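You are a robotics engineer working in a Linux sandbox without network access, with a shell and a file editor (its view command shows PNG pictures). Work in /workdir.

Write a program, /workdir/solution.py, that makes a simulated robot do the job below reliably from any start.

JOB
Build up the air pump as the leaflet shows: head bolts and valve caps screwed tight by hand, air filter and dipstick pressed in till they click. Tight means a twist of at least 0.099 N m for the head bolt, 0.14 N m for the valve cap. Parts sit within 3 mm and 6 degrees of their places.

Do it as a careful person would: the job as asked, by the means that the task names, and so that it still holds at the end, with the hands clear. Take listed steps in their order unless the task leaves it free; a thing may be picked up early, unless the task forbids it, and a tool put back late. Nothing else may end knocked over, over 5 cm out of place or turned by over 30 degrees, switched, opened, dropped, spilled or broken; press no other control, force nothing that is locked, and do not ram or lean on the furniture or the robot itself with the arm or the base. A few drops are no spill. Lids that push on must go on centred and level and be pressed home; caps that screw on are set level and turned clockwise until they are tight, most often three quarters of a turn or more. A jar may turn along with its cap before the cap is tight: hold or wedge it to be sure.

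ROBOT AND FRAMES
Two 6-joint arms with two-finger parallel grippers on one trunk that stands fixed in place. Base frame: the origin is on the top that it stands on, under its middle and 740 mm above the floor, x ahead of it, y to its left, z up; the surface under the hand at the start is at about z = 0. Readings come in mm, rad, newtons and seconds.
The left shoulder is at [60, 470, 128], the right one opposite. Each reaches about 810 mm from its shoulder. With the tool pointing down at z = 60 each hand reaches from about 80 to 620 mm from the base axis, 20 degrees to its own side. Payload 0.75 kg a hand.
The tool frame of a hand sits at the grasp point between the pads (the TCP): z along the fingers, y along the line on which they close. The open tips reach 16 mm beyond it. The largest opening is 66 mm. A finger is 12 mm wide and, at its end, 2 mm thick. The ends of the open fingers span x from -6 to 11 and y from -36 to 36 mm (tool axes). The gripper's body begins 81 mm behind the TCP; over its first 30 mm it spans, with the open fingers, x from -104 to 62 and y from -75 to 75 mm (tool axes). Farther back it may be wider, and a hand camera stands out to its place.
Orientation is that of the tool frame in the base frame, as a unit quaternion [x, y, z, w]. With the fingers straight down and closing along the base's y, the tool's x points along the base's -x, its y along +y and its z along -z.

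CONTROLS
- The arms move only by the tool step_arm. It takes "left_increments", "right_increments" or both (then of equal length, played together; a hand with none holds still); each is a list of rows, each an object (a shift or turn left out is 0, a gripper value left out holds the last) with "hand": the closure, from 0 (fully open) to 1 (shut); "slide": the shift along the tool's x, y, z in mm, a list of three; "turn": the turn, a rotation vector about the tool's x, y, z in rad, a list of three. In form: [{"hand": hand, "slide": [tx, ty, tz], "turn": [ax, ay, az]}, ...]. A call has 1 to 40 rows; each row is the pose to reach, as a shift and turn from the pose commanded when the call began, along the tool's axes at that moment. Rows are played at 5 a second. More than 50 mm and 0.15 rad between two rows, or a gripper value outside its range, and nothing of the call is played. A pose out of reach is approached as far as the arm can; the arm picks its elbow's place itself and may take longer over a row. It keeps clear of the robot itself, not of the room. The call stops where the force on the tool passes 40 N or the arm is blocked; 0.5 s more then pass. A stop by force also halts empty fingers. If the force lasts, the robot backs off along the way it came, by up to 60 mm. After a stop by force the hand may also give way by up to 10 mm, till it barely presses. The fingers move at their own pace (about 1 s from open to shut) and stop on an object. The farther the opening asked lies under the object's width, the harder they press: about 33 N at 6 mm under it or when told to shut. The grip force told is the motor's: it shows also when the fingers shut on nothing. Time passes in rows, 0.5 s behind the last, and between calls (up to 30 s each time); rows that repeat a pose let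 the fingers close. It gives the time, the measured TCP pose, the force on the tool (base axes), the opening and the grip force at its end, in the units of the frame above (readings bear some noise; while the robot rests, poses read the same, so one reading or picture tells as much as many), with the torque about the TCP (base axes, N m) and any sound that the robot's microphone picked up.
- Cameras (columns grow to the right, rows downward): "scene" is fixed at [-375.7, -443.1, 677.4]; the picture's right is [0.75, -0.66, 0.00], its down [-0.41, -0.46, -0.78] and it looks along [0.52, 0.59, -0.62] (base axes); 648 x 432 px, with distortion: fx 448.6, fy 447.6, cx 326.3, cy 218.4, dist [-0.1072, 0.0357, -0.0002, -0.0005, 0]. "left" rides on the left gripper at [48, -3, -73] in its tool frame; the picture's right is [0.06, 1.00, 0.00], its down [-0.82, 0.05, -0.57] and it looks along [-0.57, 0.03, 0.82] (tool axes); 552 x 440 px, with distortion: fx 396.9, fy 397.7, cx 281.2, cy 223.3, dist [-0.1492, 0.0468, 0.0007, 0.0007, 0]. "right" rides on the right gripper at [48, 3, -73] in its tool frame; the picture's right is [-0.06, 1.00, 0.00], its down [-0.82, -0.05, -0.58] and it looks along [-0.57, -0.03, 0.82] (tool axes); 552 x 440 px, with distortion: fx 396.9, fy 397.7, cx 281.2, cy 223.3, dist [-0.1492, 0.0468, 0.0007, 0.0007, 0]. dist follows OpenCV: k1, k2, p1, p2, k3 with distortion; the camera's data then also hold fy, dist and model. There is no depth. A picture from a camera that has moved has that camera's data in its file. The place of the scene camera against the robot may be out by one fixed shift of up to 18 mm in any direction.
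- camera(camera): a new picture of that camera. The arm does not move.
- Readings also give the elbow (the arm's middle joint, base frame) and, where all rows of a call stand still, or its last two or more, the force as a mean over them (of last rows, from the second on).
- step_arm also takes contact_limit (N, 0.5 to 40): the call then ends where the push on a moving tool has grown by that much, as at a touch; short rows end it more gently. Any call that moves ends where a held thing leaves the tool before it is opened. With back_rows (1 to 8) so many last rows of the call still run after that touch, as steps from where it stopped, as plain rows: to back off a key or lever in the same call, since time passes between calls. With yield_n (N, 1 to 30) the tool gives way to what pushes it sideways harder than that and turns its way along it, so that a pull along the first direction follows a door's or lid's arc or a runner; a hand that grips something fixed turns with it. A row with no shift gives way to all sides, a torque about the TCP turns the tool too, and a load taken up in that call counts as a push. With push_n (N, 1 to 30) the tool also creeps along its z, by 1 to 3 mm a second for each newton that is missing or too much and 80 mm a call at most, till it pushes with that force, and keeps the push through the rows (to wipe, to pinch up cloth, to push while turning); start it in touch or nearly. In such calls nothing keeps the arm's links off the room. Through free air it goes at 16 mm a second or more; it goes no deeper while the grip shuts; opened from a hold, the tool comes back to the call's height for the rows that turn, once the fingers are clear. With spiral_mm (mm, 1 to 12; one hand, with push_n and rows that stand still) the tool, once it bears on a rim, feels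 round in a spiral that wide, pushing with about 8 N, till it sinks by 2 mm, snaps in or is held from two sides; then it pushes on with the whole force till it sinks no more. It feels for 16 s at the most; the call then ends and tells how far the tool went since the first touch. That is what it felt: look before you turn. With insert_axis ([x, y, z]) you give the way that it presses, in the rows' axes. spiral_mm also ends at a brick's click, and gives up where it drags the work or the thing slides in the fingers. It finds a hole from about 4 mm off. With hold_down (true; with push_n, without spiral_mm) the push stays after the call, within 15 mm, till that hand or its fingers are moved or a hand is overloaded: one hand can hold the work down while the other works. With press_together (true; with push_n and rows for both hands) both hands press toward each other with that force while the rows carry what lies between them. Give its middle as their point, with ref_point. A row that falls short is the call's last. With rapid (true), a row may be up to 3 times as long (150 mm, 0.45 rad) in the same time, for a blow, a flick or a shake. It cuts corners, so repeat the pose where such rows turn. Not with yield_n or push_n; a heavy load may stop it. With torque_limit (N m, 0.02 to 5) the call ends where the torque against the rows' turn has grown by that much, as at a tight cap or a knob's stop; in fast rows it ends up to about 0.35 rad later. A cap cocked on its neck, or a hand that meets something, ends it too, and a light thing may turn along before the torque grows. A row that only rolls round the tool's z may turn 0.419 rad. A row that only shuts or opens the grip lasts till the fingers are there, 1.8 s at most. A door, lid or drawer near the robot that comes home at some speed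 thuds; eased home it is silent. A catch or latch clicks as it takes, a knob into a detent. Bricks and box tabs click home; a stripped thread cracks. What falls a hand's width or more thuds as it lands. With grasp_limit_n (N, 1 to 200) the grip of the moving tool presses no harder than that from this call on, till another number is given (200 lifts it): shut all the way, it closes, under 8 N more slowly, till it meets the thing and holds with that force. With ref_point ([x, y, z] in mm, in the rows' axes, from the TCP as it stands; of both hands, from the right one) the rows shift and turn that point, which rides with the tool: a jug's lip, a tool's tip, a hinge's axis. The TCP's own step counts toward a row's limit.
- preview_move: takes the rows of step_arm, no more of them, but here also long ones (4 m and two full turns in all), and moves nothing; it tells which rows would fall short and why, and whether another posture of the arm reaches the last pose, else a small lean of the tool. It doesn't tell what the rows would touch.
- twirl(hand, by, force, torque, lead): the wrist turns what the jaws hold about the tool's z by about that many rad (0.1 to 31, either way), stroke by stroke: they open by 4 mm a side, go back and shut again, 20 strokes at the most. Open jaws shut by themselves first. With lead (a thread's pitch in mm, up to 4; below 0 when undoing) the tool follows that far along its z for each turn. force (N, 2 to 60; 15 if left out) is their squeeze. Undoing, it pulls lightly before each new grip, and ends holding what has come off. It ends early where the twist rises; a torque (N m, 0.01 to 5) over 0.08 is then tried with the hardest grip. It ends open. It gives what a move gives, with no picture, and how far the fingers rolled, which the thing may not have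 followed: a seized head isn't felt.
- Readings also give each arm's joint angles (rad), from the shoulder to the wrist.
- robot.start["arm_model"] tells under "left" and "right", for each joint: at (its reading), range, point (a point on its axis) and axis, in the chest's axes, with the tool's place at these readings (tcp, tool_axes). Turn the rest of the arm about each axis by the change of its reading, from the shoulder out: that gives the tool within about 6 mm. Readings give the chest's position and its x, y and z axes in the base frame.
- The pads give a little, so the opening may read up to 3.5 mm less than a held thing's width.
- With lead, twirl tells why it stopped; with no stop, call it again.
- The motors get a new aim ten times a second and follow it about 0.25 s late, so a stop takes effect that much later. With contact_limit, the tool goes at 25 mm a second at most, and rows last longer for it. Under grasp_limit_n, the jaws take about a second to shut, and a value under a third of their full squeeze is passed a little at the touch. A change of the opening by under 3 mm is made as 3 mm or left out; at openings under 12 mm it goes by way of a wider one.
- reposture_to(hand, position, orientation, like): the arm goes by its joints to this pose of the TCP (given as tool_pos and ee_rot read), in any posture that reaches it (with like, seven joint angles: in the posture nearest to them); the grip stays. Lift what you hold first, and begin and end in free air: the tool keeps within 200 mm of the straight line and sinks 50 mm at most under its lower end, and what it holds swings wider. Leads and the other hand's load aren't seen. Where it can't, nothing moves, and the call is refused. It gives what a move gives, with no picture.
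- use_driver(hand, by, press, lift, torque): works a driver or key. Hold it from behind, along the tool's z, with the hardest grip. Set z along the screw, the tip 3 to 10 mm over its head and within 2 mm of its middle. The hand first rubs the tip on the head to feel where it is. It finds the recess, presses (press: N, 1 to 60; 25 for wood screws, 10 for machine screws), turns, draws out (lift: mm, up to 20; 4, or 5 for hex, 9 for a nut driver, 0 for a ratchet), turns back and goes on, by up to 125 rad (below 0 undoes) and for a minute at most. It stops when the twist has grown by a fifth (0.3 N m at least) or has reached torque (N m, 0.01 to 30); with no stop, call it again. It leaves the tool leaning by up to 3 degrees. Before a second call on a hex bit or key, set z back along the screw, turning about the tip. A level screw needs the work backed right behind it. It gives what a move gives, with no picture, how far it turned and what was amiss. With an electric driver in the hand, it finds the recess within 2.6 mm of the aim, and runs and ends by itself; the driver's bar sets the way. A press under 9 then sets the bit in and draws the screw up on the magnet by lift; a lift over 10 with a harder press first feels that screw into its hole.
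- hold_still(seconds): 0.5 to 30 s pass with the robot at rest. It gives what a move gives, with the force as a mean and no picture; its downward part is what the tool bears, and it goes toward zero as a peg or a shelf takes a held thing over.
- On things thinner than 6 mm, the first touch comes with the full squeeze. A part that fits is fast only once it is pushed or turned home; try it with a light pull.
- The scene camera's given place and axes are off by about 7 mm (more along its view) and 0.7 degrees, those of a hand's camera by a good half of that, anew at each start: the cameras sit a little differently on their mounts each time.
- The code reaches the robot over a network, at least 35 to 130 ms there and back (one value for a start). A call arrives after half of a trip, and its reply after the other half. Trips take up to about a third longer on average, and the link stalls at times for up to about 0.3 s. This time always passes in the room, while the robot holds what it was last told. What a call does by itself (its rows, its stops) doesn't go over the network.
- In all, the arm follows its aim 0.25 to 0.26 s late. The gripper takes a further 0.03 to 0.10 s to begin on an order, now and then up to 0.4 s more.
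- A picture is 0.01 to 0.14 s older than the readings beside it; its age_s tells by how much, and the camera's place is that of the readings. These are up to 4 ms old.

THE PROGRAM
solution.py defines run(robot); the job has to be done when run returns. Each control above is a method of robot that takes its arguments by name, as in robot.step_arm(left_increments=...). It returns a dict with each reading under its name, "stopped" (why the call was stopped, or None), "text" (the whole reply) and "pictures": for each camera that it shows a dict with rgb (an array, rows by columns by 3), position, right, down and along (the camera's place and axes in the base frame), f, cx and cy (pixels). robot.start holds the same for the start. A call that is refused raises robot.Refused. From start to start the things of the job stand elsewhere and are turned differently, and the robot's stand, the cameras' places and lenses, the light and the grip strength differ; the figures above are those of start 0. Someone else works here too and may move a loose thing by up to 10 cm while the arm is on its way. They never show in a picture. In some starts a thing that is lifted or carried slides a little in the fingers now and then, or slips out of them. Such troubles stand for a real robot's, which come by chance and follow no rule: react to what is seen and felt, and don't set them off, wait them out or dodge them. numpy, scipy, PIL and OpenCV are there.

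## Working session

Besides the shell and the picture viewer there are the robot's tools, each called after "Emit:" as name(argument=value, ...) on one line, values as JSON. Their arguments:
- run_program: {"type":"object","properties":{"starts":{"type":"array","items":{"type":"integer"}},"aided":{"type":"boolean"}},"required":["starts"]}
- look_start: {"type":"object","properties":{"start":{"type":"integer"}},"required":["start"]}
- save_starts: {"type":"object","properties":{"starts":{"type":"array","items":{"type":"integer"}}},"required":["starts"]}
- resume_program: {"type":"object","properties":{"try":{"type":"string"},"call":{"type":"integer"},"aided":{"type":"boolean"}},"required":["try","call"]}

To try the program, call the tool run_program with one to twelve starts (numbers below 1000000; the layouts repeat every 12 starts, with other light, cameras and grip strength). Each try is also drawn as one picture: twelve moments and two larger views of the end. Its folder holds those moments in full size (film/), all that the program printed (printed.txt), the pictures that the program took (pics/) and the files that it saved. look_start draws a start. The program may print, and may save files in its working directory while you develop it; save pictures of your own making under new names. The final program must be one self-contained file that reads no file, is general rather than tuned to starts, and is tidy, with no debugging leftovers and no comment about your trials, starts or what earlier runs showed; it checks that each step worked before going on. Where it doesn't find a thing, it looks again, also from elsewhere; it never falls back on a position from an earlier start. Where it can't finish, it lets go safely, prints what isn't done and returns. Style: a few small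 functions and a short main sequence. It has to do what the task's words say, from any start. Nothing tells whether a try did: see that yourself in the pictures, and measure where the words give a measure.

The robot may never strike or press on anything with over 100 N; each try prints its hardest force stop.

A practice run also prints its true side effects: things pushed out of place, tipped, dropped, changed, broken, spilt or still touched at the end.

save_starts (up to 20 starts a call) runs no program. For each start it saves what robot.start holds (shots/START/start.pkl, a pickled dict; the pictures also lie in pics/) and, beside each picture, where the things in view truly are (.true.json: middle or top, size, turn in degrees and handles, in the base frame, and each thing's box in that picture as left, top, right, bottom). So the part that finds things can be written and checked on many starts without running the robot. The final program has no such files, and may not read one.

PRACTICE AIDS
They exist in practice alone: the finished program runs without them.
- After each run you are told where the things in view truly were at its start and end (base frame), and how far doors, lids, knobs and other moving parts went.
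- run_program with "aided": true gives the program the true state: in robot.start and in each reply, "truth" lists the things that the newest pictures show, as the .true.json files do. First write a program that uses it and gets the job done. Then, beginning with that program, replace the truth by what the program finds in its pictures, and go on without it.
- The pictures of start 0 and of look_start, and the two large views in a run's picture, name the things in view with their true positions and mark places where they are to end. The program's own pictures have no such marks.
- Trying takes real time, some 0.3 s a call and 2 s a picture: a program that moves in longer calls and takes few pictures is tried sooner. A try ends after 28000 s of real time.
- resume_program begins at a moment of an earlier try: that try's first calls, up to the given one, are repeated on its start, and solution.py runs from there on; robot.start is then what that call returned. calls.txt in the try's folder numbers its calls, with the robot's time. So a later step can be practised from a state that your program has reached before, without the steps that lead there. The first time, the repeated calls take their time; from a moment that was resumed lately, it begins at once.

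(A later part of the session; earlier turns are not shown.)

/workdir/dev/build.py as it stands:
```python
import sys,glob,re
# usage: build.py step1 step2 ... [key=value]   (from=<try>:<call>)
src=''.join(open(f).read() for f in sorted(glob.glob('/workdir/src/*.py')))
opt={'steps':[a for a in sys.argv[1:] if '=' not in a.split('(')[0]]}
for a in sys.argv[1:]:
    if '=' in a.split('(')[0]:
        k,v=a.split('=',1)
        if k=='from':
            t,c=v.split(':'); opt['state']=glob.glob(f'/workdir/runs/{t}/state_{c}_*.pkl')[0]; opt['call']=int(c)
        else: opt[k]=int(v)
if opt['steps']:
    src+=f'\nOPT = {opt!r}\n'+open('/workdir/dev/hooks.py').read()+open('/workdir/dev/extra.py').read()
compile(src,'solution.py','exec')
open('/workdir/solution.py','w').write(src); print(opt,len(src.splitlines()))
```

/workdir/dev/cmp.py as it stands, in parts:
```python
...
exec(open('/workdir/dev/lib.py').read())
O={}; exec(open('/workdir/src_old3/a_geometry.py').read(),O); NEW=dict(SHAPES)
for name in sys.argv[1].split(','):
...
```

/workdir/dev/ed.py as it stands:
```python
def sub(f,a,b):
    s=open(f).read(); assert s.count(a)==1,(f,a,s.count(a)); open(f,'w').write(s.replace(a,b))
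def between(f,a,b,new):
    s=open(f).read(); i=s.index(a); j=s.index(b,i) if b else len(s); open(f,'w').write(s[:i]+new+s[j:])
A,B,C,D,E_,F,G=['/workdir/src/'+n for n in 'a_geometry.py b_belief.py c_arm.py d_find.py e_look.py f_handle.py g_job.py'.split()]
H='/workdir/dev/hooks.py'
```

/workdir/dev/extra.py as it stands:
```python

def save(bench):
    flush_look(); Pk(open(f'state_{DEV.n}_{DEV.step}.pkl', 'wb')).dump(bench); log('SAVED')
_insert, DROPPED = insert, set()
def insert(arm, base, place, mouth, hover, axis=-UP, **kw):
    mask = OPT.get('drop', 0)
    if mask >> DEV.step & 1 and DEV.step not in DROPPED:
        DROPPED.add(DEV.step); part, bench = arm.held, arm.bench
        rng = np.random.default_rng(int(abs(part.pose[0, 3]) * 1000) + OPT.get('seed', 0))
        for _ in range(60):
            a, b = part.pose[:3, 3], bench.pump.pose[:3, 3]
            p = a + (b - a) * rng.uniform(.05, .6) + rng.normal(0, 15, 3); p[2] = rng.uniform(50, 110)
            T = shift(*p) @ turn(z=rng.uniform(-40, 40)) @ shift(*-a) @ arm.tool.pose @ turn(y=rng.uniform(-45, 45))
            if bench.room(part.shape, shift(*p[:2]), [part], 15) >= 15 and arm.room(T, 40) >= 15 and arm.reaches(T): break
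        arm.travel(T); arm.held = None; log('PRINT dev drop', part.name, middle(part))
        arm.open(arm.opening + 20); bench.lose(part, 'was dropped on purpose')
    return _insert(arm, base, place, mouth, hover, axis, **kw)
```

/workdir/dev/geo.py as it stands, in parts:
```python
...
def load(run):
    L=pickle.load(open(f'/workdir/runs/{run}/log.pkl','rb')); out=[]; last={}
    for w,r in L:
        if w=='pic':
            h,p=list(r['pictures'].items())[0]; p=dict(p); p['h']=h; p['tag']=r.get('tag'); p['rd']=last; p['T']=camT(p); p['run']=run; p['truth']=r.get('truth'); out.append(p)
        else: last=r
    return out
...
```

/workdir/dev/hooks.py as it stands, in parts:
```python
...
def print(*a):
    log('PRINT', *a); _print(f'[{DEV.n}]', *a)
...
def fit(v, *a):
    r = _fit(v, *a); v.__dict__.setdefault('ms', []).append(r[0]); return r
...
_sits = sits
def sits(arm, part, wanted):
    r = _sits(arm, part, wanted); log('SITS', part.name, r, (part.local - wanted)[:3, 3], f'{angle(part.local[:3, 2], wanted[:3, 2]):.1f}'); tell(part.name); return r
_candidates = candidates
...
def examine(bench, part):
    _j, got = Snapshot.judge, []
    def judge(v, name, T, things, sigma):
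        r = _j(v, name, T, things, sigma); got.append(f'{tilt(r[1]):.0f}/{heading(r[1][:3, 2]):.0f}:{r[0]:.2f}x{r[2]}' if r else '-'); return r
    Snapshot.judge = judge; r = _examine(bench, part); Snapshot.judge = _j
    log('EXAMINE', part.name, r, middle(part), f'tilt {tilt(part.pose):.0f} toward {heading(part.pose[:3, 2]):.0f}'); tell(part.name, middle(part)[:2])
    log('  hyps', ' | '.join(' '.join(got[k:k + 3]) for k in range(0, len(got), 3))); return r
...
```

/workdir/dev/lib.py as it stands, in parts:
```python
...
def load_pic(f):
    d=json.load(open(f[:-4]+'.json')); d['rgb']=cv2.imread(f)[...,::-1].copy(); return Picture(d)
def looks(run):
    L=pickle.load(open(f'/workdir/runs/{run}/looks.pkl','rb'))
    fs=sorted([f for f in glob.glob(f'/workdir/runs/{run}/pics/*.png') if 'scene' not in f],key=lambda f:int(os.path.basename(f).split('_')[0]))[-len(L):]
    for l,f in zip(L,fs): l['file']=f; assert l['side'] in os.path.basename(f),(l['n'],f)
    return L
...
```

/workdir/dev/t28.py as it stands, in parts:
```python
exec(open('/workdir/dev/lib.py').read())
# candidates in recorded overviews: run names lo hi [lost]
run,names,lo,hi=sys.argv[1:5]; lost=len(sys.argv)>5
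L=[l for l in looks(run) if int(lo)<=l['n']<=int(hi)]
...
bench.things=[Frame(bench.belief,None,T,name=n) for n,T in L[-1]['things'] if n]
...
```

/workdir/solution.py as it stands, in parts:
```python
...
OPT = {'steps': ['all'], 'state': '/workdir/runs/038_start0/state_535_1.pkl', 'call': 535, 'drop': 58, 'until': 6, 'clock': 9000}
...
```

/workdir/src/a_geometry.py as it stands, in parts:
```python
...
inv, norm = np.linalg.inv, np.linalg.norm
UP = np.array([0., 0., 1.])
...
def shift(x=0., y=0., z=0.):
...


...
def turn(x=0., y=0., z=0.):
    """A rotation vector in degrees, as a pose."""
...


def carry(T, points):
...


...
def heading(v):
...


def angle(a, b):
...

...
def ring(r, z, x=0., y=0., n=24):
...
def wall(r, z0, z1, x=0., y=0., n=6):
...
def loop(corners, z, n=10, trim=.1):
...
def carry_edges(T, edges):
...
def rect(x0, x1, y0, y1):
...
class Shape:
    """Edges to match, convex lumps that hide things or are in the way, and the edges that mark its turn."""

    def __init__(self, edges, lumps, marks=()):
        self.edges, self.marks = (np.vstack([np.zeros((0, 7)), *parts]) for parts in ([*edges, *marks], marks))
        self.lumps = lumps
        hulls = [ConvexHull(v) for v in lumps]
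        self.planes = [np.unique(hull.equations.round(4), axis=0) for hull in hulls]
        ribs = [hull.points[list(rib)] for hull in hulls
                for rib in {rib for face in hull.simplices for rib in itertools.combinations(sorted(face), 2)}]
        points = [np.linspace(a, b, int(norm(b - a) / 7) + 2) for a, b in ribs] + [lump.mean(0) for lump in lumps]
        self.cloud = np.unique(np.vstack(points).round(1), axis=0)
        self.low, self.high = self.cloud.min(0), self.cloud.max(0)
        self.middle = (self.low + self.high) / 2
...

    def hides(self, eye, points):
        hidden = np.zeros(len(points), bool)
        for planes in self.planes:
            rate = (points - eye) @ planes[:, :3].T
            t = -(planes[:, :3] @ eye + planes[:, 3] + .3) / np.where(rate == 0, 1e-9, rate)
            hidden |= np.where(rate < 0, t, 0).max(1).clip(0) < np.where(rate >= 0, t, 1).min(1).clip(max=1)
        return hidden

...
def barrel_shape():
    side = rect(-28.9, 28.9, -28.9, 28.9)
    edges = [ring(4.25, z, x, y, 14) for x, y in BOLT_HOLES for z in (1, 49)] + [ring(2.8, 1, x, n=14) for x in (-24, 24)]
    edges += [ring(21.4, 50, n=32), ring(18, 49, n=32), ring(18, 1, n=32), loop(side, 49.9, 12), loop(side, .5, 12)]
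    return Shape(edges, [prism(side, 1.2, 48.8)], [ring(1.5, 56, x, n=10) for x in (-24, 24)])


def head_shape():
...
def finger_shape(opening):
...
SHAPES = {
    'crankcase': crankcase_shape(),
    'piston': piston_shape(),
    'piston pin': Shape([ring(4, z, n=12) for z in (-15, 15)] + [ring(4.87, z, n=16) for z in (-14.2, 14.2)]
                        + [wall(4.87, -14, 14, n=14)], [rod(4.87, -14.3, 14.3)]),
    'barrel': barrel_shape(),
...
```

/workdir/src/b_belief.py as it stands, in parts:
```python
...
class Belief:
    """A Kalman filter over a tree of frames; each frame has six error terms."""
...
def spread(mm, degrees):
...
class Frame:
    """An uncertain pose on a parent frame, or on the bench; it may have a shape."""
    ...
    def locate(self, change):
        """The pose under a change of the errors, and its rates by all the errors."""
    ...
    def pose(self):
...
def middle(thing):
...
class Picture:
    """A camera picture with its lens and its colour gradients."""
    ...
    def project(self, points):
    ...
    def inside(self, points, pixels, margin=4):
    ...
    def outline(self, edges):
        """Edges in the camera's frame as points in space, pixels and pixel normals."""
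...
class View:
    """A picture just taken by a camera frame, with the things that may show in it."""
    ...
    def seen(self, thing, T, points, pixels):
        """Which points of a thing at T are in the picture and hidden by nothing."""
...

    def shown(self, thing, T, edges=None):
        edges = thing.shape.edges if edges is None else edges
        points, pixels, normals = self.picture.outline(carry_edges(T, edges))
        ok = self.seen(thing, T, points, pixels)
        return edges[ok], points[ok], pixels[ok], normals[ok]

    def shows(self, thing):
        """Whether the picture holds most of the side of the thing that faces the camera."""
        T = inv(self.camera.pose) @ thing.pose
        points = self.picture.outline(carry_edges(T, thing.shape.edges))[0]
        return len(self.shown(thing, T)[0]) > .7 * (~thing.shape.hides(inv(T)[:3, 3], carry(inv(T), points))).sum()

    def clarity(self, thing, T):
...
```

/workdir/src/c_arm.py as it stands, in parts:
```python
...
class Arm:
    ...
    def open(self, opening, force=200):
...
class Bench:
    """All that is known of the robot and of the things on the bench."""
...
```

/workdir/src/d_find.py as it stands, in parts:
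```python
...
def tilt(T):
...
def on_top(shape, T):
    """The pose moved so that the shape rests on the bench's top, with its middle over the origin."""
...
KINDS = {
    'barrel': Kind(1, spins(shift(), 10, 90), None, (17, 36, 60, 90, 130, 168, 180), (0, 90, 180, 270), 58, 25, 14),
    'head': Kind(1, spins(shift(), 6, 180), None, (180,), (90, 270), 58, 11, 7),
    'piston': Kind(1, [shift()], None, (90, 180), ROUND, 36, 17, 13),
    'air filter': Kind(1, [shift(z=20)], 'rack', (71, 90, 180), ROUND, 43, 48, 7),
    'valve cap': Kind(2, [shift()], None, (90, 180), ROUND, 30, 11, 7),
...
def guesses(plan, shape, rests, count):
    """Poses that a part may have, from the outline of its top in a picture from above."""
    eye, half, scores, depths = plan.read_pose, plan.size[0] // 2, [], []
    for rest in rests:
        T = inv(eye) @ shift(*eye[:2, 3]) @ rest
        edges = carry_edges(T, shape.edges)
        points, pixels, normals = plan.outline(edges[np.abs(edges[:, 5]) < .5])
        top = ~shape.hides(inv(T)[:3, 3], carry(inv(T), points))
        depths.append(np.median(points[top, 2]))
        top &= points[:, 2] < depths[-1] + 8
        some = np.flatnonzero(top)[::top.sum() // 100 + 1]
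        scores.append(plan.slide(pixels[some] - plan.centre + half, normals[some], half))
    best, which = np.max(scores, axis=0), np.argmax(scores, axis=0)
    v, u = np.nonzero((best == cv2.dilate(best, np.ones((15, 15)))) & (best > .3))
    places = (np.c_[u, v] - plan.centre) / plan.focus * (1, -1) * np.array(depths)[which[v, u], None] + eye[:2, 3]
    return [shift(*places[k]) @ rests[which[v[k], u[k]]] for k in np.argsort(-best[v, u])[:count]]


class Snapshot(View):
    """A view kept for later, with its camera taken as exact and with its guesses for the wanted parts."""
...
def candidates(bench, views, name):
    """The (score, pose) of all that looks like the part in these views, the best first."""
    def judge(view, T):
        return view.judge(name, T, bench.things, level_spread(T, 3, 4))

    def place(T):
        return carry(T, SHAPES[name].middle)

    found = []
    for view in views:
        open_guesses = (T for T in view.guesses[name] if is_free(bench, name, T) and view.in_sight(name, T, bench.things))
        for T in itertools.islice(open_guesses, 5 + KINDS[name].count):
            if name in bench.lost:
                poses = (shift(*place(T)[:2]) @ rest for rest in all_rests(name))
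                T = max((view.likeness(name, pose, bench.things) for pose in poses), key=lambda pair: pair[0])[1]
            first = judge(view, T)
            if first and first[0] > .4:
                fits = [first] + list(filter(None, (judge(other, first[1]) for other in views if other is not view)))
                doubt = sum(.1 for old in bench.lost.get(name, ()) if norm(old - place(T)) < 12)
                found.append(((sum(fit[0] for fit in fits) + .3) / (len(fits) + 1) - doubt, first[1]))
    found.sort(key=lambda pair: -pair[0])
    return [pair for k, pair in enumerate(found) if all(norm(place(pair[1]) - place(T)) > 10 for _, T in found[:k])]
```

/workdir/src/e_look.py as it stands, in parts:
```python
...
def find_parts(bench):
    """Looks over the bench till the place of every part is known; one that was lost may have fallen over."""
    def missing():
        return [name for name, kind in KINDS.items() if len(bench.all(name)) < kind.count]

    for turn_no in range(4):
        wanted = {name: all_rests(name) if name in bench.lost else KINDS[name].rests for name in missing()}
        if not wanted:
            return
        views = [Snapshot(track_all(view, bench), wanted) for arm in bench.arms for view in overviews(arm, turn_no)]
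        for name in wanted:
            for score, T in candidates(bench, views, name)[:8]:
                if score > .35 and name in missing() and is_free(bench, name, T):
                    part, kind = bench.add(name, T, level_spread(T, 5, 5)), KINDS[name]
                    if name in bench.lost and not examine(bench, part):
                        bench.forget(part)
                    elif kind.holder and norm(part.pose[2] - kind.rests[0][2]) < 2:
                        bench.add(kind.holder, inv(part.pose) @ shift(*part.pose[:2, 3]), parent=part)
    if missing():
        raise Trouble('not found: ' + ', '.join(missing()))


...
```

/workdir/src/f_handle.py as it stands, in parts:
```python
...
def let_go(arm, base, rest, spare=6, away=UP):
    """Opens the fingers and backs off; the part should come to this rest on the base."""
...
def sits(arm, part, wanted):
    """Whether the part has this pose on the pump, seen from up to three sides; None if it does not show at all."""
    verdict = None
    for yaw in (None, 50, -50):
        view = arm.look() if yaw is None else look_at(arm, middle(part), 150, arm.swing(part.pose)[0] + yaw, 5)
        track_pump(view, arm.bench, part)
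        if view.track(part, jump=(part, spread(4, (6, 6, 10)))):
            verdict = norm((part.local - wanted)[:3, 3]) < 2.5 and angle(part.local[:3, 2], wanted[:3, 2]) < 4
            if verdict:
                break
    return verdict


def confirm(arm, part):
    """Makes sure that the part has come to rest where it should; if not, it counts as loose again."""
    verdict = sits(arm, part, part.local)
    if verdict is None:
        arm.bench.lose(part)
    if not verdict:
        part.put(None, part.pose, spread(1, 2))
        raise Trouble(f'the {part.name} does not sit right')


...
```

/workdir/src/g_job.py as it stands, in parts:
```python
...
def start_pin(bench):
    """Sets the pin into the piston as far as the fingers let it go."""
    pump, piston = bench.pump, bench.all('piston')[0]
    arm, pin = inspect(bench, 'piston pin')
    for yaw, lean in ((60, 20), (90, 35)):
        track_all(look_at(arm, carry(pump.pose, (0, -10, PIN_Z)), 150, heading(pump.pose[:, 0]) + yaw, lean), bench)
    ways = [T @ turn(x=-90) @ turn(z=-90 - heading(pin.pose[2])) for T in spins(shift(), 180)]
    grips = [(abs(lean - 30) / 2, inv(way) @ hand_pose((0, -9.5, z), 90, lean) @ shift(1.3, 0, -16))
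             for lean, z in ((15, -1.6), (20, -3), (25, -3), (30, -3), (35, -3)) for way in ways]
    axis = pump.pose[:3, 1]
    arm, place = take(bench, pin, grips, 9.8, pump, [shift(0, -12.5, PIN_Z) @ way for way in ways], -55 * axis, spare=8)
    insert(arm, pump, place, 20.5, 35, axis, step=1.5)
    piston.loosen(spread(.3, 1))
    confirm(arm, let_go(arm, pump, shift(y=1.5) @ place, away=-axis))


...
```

View /workdir/v/s.png

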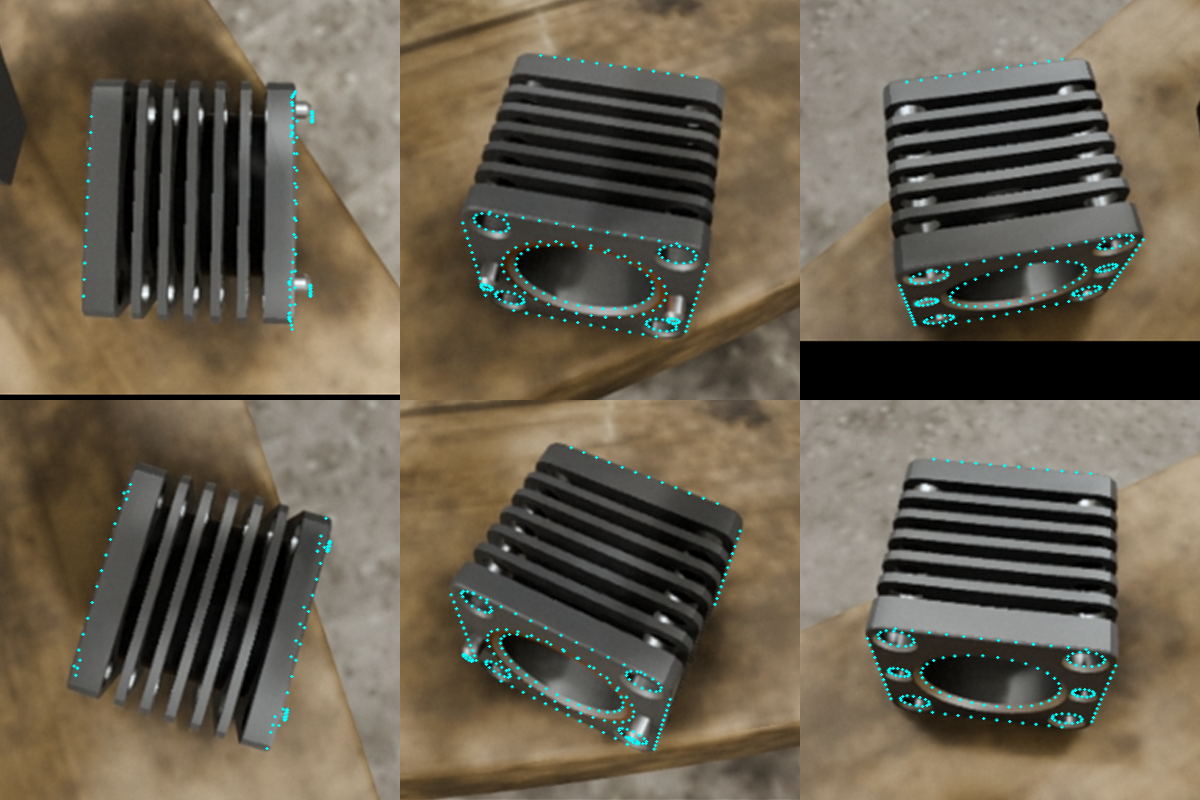

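```bash
cd /workdir; cat > /tmp/e.py <<'E'
exec(open('/workdir/dev/ed.py').read())
sub(A,"""loop(side, 49.9, 12), loop(side, .5, 12)]
""","""loop(side, 49.9, 12), loop(side, .5, 12)]
    edges += [loop(side, z + 6.2 * k, 3) for z in (8.2, 11.8) for k in range(6)]
    edges += [wall(4, z, z + 6, x, y, 4) for x, y in rect(-24.9, 24.9, -24.9, 24.9) for z in (1, 43.5)]
""")
sub(F,"def sits(arm, part, wanted):","def sits(arm, part, wanted, play=2.5):")
sub(F,"[:3, 3]) < 2.5 and","[:3, 3]) < play and")
sub(F,"def confirm(arm, part):","def confirm(arm, part, play=2.5):")
sub(F,"sits(arm, part, part.local)","sits(arm, part, part.local, play)")
sub(G,"let_go(arm, pump, shift(y=1.5) @ place, away=-axis))","let_go(arm, pump, shift(y=1) @ place, away=-axis), play=6)")
sub(H,"def sits(arm, part, wanted):\n    r = _sits(arm, part, wanted)","def sits(arm, part, wanted, *a):\n    r = _sits(arm, part, wanted, *a)")
E
python3 /tmp/e.py; sed -i 's/src_old3/src_old4/' dev/cmp.py; python3 dev/cmp.py barrel 030_start{0,1,2,3,4,5,6,7} & python3 dev/t28.py 039_start0 barrel 891 948 lost; wait
cat > dev/t29.py <<'E'
exec(open('/workdir/dev/lib.py').read())
# offline examine: run name lo hi
run,name,lo,hi=sys.argv[1:5]
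L=[l for l in looks(run) if int(lo)<=l['n']<=int(hi)][-3:]
bench=Bench.__new__(Bench); bench.belief=Belief(); bench.lost={}
bench.things=[Frame(bench.belief,None,T,name=n) for n,T in L[0]['things'] if n]
part=[t for t in bench.things if t.name==name][-1]
if len(sys.argv)>5: part.local=shift(float(sys.argv[5]),float(sys.argv[6]))@on_top(part.shape,np.eye(4))
class Fake:
    def swing(s,T): return [0]
bench.nearest_first=lambda p:[Fake()]
it=iter(L)
def look_at(*a):
    l=next(it); b=Belief(); f=Frame(b,None,l['tool']); f.shape=finger_shape(l['opening'])
    return View(load_pic(l['file']),Frame(b,None,l['cam']),[f])
_j,got=Snapshot.judge,[]
def judge(v,name,T,things,sigma):
    r=_j(v,name,T,things,sigma); got.append(f'{tilt(r[1]):.0f}/{heading(r[1][:3,2]):.0f}:{r[0]:.2f}x{r[2]}' if r else '-'); return r
Snapshot.judge=judge
t0=time.time(); print(examine(bench,part),middle(part),f'tilt {tilt(part.pose):.0f} toward {heading(part.pose[:3,2]):.0f}  {time.time()-t0:.0f}s')
print('   ',' | '.join(' '.join(got[k:k+3]) for k in range(0,18,3)))
E
python3 dev/t29.py 039_start0 barrel 949 963 -52 266 & python3 dev/t29.py 039_start0 barrel 964 977; wait;  python3 dev/t29.py 039_start0 barrel 1187 1205 & python3 dev/t29.py 039_start0 barrel 1362 1376 -40 255; wait
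```

```text
039_start0 13 views 96s
150s barrel 0.46@[-46. 259.  29.]t90 0.44@[-56. 264.  29.]t90 0.37@[186. 204.  29.]t90
True [-63.68 -25.35  32.3 ] tilt 82 toward -0  13s
    64/14:0.18x181 61/-1:0.17x140 66/11:0.16x140 | 63/13:0.13x168 62/1:0.21x114 67/1:0.16x114 | 98/179:0.27x305 99/180:0.31x305 98/-180:0.37x305 | 82/-0:0.50x273 82/0:0.51x276 81/0:0.51x276 | 98/-180:0.29x304 99/180:0.31x306 99/180:0.29x306 | 80/-0:0.45x244 81/0:0.51x276 81/0:0.52x276
True [-46.95 261.47  30.45] tilt 87 toward 146  13s
    87/146:0.56x148 90/146:0.70x246 91/146:0.53x214 | 86/-34:0.62x96 89/-34:0.56x215 90/-33:0.46x244 | 88/146:0.52x123 90/146:0.70x252 89/146:0.54x221 | 87/-34:0.60x98 89/-34:0.56x215 90/-33:0.45x244 | 72/-38:0.24x244 71/-37:0.35x254 76/-35:0.24x246 | 87/-34:0.51x98 89/-34:0.54x276 90/-33:0.42x306
True [ 375.71 -198.29   28.44] tilt 90 toward 0  13s
    93/-180:0.30x306 82/179:0.10x274 100/-180:0.29x306 | 93/-180:0.30x306 83/178:0.09x273 100/-180:0.30x306 | 87/0:0.50x276 96/2:0.03x302 82/-2:0.37x278 | 87/0:0.50x276 103/1:0.13x306 81/-2:0.42x276 | 93/-180:0.30x306 83/178:0.09x274 100/-180:0.30x306 | 92/-180:0.28x306 88/-173:0.09x256 99/-179:0.30x306
True [-45.61 258.67  29.53] tilt 91 toward 146  14s
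    91/146:0.70x98 90/146:0.63x306 90/146:0.53x215 | 91/-34:0.56x100 90/-33:0.50x276 90/-34:0.45x244 | 91/148:0.37x116 90/146:0.63x306 90/146:0.51x216 | 95/146:0.53x107 90/146:0.63x306 91/145:0.50x215 | 73/151:0.26x244 67/147:0.32x306 74/138:0.31x172 | 91/-34:0.55x100 90/-33:0.50x276 89/-34:0.47x244Traceback (most recent call last):
  File "/workdir/dev/cmp.py", line 7, in <module>
    for l in looks(run):
             ~~~~~^^^^^
  File "<string>", line 11, in looks
AssertionError: (9, '/workdir/runs/030_start4/pics/062_left.png')
```

```bash
cd /workdir; cat > /tmp/e.py <<'E'
exec(open('/workdir/dev/ed.py').read())
sub(B,"""    def shown(self, thing, T, edges=None):
""","""    def shown(self, thing, T, edges=None):
        \"\"\"The edges that show, with their points, pixels and normals; those that fall together count once.\"\"\"
""")
sub(B,"""        ok = self.seen(thing, T, points, pixels)
        return edges[ok]""","""        ok = np.flatnonzero(self.seen(thing, T, points, pixels))
        ok = np.sort(ok[np.unique(pixels[ok] // 3 @ (1, 1000), return_index=True)[1]])
        return edges[ok]""")
sub(B,"""        points = self.picture.outline(carry_edges(T, thing.shape.edges))[0]
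        return len(self.shown(thing, T)[0]) > .7 * (~thing.shape.hides(inv(T)[:3, 3], carry(inv(T), points))).sum()
""","""        points, pixels, _ = self.picture.outline(carry_edges(T, thing.shape.edges))
        in_front = ~thing.shape.hides(inv(T)[:3, 3], carry(inv(T), points))
        return self.seen(thing, T, points, pixels).sum() > .7 * in_front.sum()
""")
E
python3 /tmp/e.py; cat > dev/cmp.py <<'E'
# cmp.py olddir runs... : fits with the old and the new code
exec(open('/workdir/dev/lib.py').read())
O={}
for f in sorted(glob.glob(f'/workdir/{sys.argv[1]}/*.py')): exec(open(f).read(),O)
rows={}
for run in sys.argv[2:]:
    try: L=looks(run)
    except AssertionError: continue
    for l in L[::2]:
        d=json.load(open(l['file'][:-4]+'.json')); d['rgb']=cv2.imread(l['file'])[...,::-1].copy(); pic=Picture(d)
        for k,(name,T) in enumerate(l['things']):
            if name not in KINDS and name!='crankcase': continue
            p=carry(inv(l['cam'])@T,[SHAPES[name].middle])
            if not pic.inside(p,pic.project(p),10)[0]: continue
            res=[]
            for S in (O,globals()):
                b=S['Belief'](); th=[]
                for j,(n,P) in enumerate(l['things']):
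                    f=S['Frame'](b,None,P,spread(.8,1) if j==k else np.zeros(6),n)
                    if not n: f.shape=S['finger_shape'](l['opening'])
                    th.append(f)
                v=S['View'](pic,S['Frame'](b,None,l['cam']),th); m,ch,cov=v.fit(th[k]); res.append((m,th[k].locate(ch)[0] if m else None))
            if res[0][0]>.4:
                z=T[2,3]; kind='held' if l['held']==name and norm(T[:3,3]-l['tool'][:3,3])<110 and z>25 else 'loose' if z<25 else 'on'
                if p[0,2]>250: kind+=' far'
                if res[1][0]:
                    mid=SHAPES[name].middle; dd=carry(res[1][1],mid)-carry(res[0][1],mid)
                    rows.setdefault((name,kind),[]).append([res[0][0],res[1][0],norm(dd[:2]),dd[2],angle(res[0][1][:3,2],res[1][1][:3,2])])
                else: rows.setdefault((name,kind),[]).append([res[0][0],0,0,0,0])
for kind,r in sorted(rows.items()):
    r=np.array(r); print(kind,len(r),'mean',r.mean(0),'below .4:',(r[:,1]<.4).sum(),'max',np.abs(r[:,2:]).max(0))
E
python3 dev/cmp.py src_old4 030_start0 030_start2 > /tmp/c1.txt & (python3 dev/t29.py 039_start0 barrel 949 963 -52 266; python3 dev/t29.py 039_start0 barrel 964 977;  python3 dev/t29.py 039_start0 barrel 1187 1205 ; python3 dev/t28.py 039_start0 barrel 891 948 lost;  python3 dev/t28.py 038_start0 all 70 122); wait; cat /tmp/c1.txt
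```

```text
True [-48.09 259.62  30.34] tilt 87 toward 146  14s
    87/146:0.63x111 90/146:0.73x229 90/146:0.58x194 | 87/-34:0.62x84 89/-34:0.59x200 90/-33:0.47x220 | 87/146:0.61x92 90/146:0.73x233 90/146:0.58x192 | 87/-34:0.62x87 89/-34:0.59x196 90/-33:0.48x220 | 70/-38:0.23x217 69/-34:0.39x174 66/-32:0.28x259 | 87/146:0.61x110 90/146:0.73x226 90/146:0.58x192
False [-63.63 -24.64  32.2 ] tilt 82 toward -0  17s
    60/3:0.16x130 59/2:0.18x132 60/1:0.22x132 | 97/179:0.22x251 101/179:0.23x188 100/180:0.26x189 | 98/-180:0.25x234 98/-180:0.28x211 97/180:0.27x207 | 82/-0:0.36x241 81/-0:0.36x176 82/-0:0.39x175 | 62/9:0.20x121 62/1:0.22x123 62/0:0.22x126 | 80/-0:0.30x205 80/0:0.31x171 80/0:0.31x167
False [ 376.77 -177.33   30.3 ] tilt 87 toward 0  17s
    95/-177:0.23x212 83/175:0.06x241 99/-179:0.23x238 | 92/179:0.22x213 88/-174:0.07x246 99/-180:0.22x252 | 87/0:0.41x137 91/0:0.08x239 81/0:0.35x233 | 93/-180:0.23x182 87/177:0.05x210 98/179:0.21x244 | 87/0:0.35x200 101/-1:0.09x261 81/-2:0.27x232 | 93/-180:0.22x205 88/-174:0.08x242 100/-180:0.22x251
039_start0 13 views 119s
180s barrel 0.48@[-46. 259.  29.]t90
038_start0 12 views 20s
25s barrel 0.61@[ 24. 269.  25.]t0
31s head 0.65@[149. 225.  14.]t0
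34s piston 0.54@[  1. 102.  17.]t0
38s air filter 0.66@[221. 335.  49.]t0
42s valve cap 0.63@[ 121. -200.   10.]t0 0.61@[242. -34.  10.]t0
47s valve spring 0.75@[ 77. -58.   7.]t0 0.72@[  50. -249.    7.]t0
52s head bolt 0.52@[ 211. -167.   57.]t0 0.49@[ 209. -132.   57.]t0 0.48@[ 211. -204.   57.]t0 0.44@[ 212. -238.   57.]t0 0.28@[118.  59.  57.]t0 0.27@[219. 285.  57.]t0 0.24@[116.  11.  57.]t0
57s piston pin 0.66@[  24. -103.   21.]t90 0.42@[207.  58.  21.]t90 0.42@[205.  69.  21.]t90 0.41@[197.  56.  21.]t90 0.41@[247. 285.  21.]t90 0.41@[ 223. -220.   21.]t90 0.41@[  18. -117.   21.]t90
60s dipstick 0.53@[221. 273.  25.]t0 0.25@[191. 126.  25.]t0
64s valve 0.65@[  28. -174.    7.]t0 0.63@[ 102. -143.    7.]t0 0.38@[  33. -102.    7.]t0 0.35@[ 33. -84.   7.]t0 0.31@[  23. -121.    7.]t0 0.24@[ 222. -128.    7.]t0
('air filter', 'held') 4 mean [ 0.61  0.6   0.01 -0.01  0.02] below .4: 0 max [0.02 0.02 0.04]
('air filter', 'loose') 5 mean [ 0.69  0.7   0.02 -0.07  0.03] below .4: 0 max [0.07 0.17 0.07]
('air filter', 'loose far') 83 mean [ 0.74  0.74  0.04 -0.01  0.05] below .4: 0 max [0.6  0.19 0.47]
('barrel', 'held') 4 mean [0.71 0.69 0.08 0.02 0.09] below .4: 0 max [0.1  0.05 0.13]
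('barrel', 'loose') 5 mean [ 0.84  0.79  0.01 -0.    0.01] below .4: 0 max [0.01 0.02 0.02]
('barrel', 'on') 38 mean [ 0.88  0.68  0.13 -0.    0.23] below .4: 0 max [1.37 0.14 2.76]
('barrel', 'on far') 1 mean [0.59 0.63 0.56 0.42 0.44] below .4: 0 max [0.56 0.42 0.44]
('crankcase', 'loose') 118 mean [0.77 0.77 0.01 0.   0.01] below .4: 0 max [0.32 0.07 0.27]
('crankcase', 'loose far') 31 mean [ 0.73  0.74  0.03 -0.    0.04] below .4: 0 max [0.23 0.11 0.33]
('dipstick', 'held') 4 mean [ 0.66  0.66  0.   -0.    0.  ] below .4: 0 max [0. 0. 0.]
('dipstick', 'loose') 11 mean [ 0.72  0.72  0.02 -0.03  0.02] below .4: 0 max [0.04 0.08 0.06]
('dipstick', 'loose far') 91 mean [ 0.68  0.69  0.08 -0.03  0.05] below .4: 0 max [1.16 0.22 0.7 ]
('head', 'held') 4 mean [0.66 0.66 0.   0.   0.  ] below .4: 0 max [0. 0. 0.]
('head', 'loose') 7 mean [ 0.76  0.76  0.   -0.    0.01] below .4: 0 max [0.01 0.01 0.05]
('head', 'loose far') 8 mean [0.61 0.6  0.08 0.07 0.13] below .4: 2 max [0.2  0.36 0.31]
('head', 'on') 100 mean [0.67 0.67 0.01 0.   0.02] below .4: 0 max [0.13 0.15 0.41]
('head bolt', 'held') 19 mean [0.7  0.7  0.02 0.   0.02] below .4: 0 max [0.04 0.16 0.06]
('head bolt', 'loose') 36 mean [ 0.71  0.72  0.04 -0.    0.04] below .4: 0 max [0.29 0.06 0.35]
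('head bolt', 'loose far') 41 mean [ 0.64  0.63  0.03 -0.01  0.02] below .4: 0 max [0.23 0.14 0.18]
('head bolt', 'on') 241 mean [0.76 0.74 0.01 0.01 0.01] below .4: 6 max [0.31 0.67 0.26]
('piston', 'held') 4 mean [ 0.7   0.71  0.01 -0.    0.03] below .4: 0 max [0.02 0.04 0.05]
('piston', 'loose') 4 mean [0.71 0.73 0.02 0.02 0.05] below .4: 0 max [0.03 0.11 0.07]
('piston', 'on') 13 mean [ 0.67  0.67  0.02 -0.01  0.03] below .4: 0 max [0.06 0.12 0.11]
('piston', 'on far') 2 mean [ 0.69  0.68  0.03 -0.03  0.05] below .4: 0 max [0.04 0.07 0.06]
('piston pin', 'held') 4 mean [ 0.63  0.61  0.09 -0.01  0.04] below .4: 0 max [0.12 0.04 0.09]
('piston pin', 'loose') 4 mean [0.69 0.69 0.04 0.01 0.11] below .4: 0 max [0.08 0.02 0.25]
('piston pin', 'on') 2 mean [ 0.53  0.57  0.02 -0.01  0.01] below .4: 0 max [0.03 0.02 0.01]
('valve', 'held') 8 mean [ 0.65  0.67  0.04 -0.02  0.03] below .4: 0 max [0.07 0.08 0.08]
('valve', 'loose') 17 mean [ 0.77  0.77  0.03 -0.01  0.05] below .4: 0 max [0.08 0.05 0.13]
('valve', 'loose far') 30 mean [ 0.69  0.68  0.06 -0.    0.05] below .4: 1 max [0.21 0.06 0.13]
('valve', 'on') 6 mean [0.83 0.83 0.   0.   0.  ] below .4: 0 max [0. 0. 0.]
('valve cap', 'held') 10 mean [ 0.65  0.65  0.01 -0.01  0.02] below .4: 0 max [0.03 0.03 0.05]
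('valve cap', 'loose') 29 mean [ 0.7   0.65  0.16 -0.04  0.09] below .4: 3 max [2.66 0.94 0.77]
('valve cap', 'loose far') 34 mean [ 0.72  0.66  0.11 -0.05  0.11] below .4: 2 max [2.12 0.83 0.72]
('valve cap', 'on') 23 mean [ 0.69  0.68  0.03 -0.03  0.04] below .4: 0 max [0.06 0.12 0.1 ]
('valve spring', 'held') 14 mean [0.77 0.77 0.13 0.12 0.08] below .4: 0 max [1.73 1.7  0.81]
('valve spring', 'loose') 20 mean [ 0.87  0.87  0.02 -0.01  0.03] below .4: 0 max [0.08 0.12 0.1 ]
('valve spring', 'loose far') 34 mean [ 0.79  0.76  0.07 -0.06  0.06] below .4: 2 max [0.16 0.26 0.21]
('valve spring', 'on') 5 mean [0.74 0.73 0.09 0.06 0.07] below .4: 1 max [0.42 0.3  0.25]
```

```bash
cd /workdir; cat > /tmp/e.py <<'E'
exec(open('/workdir/dev/ed.py').read())
sub(A,"""    edges += [loop(side, z + 6.2 * k, 3) for z in (8.2, 11.8) for k in range(6)]
    edges += [wall(4, z, z + 6, x, y, 4) for x, y in rect(-24.9, 24.9, -24.9, 24.9) for z in (1, 43.5)]
""","""    fins = [loop(side, z + 6.2 * k, 4) for z in (8.2, 11.8) for k in range(6)]
    fins += [wall(4, z, z + 6, x, y, 4) for x, y in rect(-24.9, 24.9, -24.9, 24.9) for z in (1, 43.5)]
""")
sub(A,"[ring(1.5, 56, x, n=10) for x in (-24, 24)])","[ring(1.5, 56, x, n=10) for x in (-24, 24)], fins)")
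sub(A,'''    """Edges to match, convex lumps that hide things or are in the way, and the edges that mark its turn."""

    def __init__(self, edges, lumps, marks=()):
        self.edges, self.marks = (np.vstack([np.zeros((0, 7)), *parts]) for parts in ([*edges, *marks], marks))
''','''    """Edges to match, convex lumps that hide things or are in the way, and edges that mark its turn or show from aside only."""

    def __init__(self, edges, lumps, marks=(), flank=()):
        self.edges, self.marks, self.flank = (np.vstack([np.zeros((0, 7)), *some]) for some in ([*edges, *marks], marks, flank))
''')
sub(A,"""    def hides(self, eye, points):
""","""    def edges_from(self, eye):
        return np.vstack([self.edges, self.flank]) if abs(angle(eye - self.middle, UP) - 90) < 50 else self.edges

    def hides(self, eye, points):
""")
sub(B,"edges = thing.shape.edges if edges is None else edges","edges = thing.shape.edges_from(inv(T)[:3, 3]) if edges is None else edges")
sub(D,"edges = carry_edges(T, shape.edges)\n","edges = carry_edges(T, shape.edges_from(inv(T)[:3, 3]))\n")
E
python3 /tmp/e.py; (python3 dev/t29.py 039_start0 barrel 949 963 -52 266; python3 dev/t29.py 039_start0 barrel 964 977;  python3 dev/t29.py 039_start0 barrel 1187 1205 ;python3 dev/t29.py 039_start0 barrel 1362 1376 -40 255 ) & python3 dev/t28.py 039_start0 barrel 891 948 lost; wait; ls runs/039_start0/*.pkl
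```

```text
True [-47.19 261.03  30.35] tilt 87 toward 146  9s
    87/146:0.64x123 90/146:0.74x243 91/146:0.55x202 | 87/-34:0.65x102 89/-34:0.61x213 89/-34:0.49x235 | 87/146:0.63x111 90/146:0.74x242 91/146:0.55x204 | 93/-34:0.55x98 90/-34:0.59x215 105/-35:0.29x221 | 87/146:0.63x122 90/146:0.74x235 91/146:0.54x203 | 86/-34:0.65x97 89/-34:0.61x209 89/-34:0.49x230
False [-56.13 -31.59  37.28] tilt 60 toward 14  8s
    - - - | 97/180:0.22x273 99/180:0.22x219 99/180:0.26x216 | 98/-180:0.24x273 100/180:0.23x216 100/180:0.23x214 | 82/-0:0.33x255 82/-0:0.34x195 80/0:0.28x195 | 62/15:0.14x133 63/2:0.18x122 64/2:0.16x126 | 86/0:0.22x243 82/0:0.33x227 82/0:0.33x228
False [ 376.75 -177.96   30.24] tilt 87 toward 0  8s
    94/178:0.20x232 90/-173:0.06x274 96/178:0.23x273 | 93/179:0.19x227 86/-174:0.07x270 99/179:0.19x276 | 87/0:0.40x158 93/-1:0.03x257 81/0:0.31x263 | 93/-180:0.21x195 87/178:0.05x257 99/-180:0.22x272 | 87/0:0.33x202 96/-3:0.06x276 84/-1:0.22x252 | 93/-180:0.20x232 86/-174:0.08x264 99/-180:0.20x276
True [-45.8  258.64  29.38] tilt 91 toward 146  9s
    91/146:0.76x95 90/146:0.67x270 90/146:0.58x217 | 81/-34:0.58x96 88/-34:0.53x245 90/-33:0.40x247 | 95/146:0.54x102 90/146:0.67x272 92/145:0.55x214 | 81/-34:0.55x98 88/-34:0.53x238 88/-33:0.46x245 | 86/146:0.55x106 90/146:0.67x277 90/146:0.60x205 | 91/-34:0.55x98 91/-33:0.53x249 89/-34:0.54x230
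039_start0 13 views 70s
100s barrel 0.42@[-47. 260.  29.]t90
runs/039_start0/looks.pkl
runs/039_start0/state_535_1.pkl
runs/039_start0/state_830_2.pkl
runs/039_start0/state_851_3.pkl
```

```bash
cd /workdir; cat > /tmp/e.py <<'E'
exec(open('/workdir/dev/ed.py').read())
sub(D,"if first and first[0] > .4:","if first and first[0] > .37:")
sub(E_,"if score > .35 and name","if score > .32 and name")
sub('/workdir/dev/extra.py',"    mask = OPT.get('drop', 0)\n","""    mask = OPT.get('drop', 0)
    if OPT.get('drops'):
        pool = [k for k in range(23) if mask >> k & 1]
        mask = sum(1 << int(k) for k in np.random.default_rng(int(abs(sum(DEV.start['left_tool_pos'])) * 10) + OPT.get('seed', 0)).choice(pool, OPT['drops'], replace=False))
""")
E
python3 /tmp/e.py; python3 dev/build.py all drops=3 drop=$(python3 -c "print(sum(1<<k for k in (0,1,3,4,5,8,13,15,17,21,22)))") clock=6500
```

```text
{'steps': ['all'], 'drops': 3, 'drop': 6463803, 'clock': 6500} 1845
```

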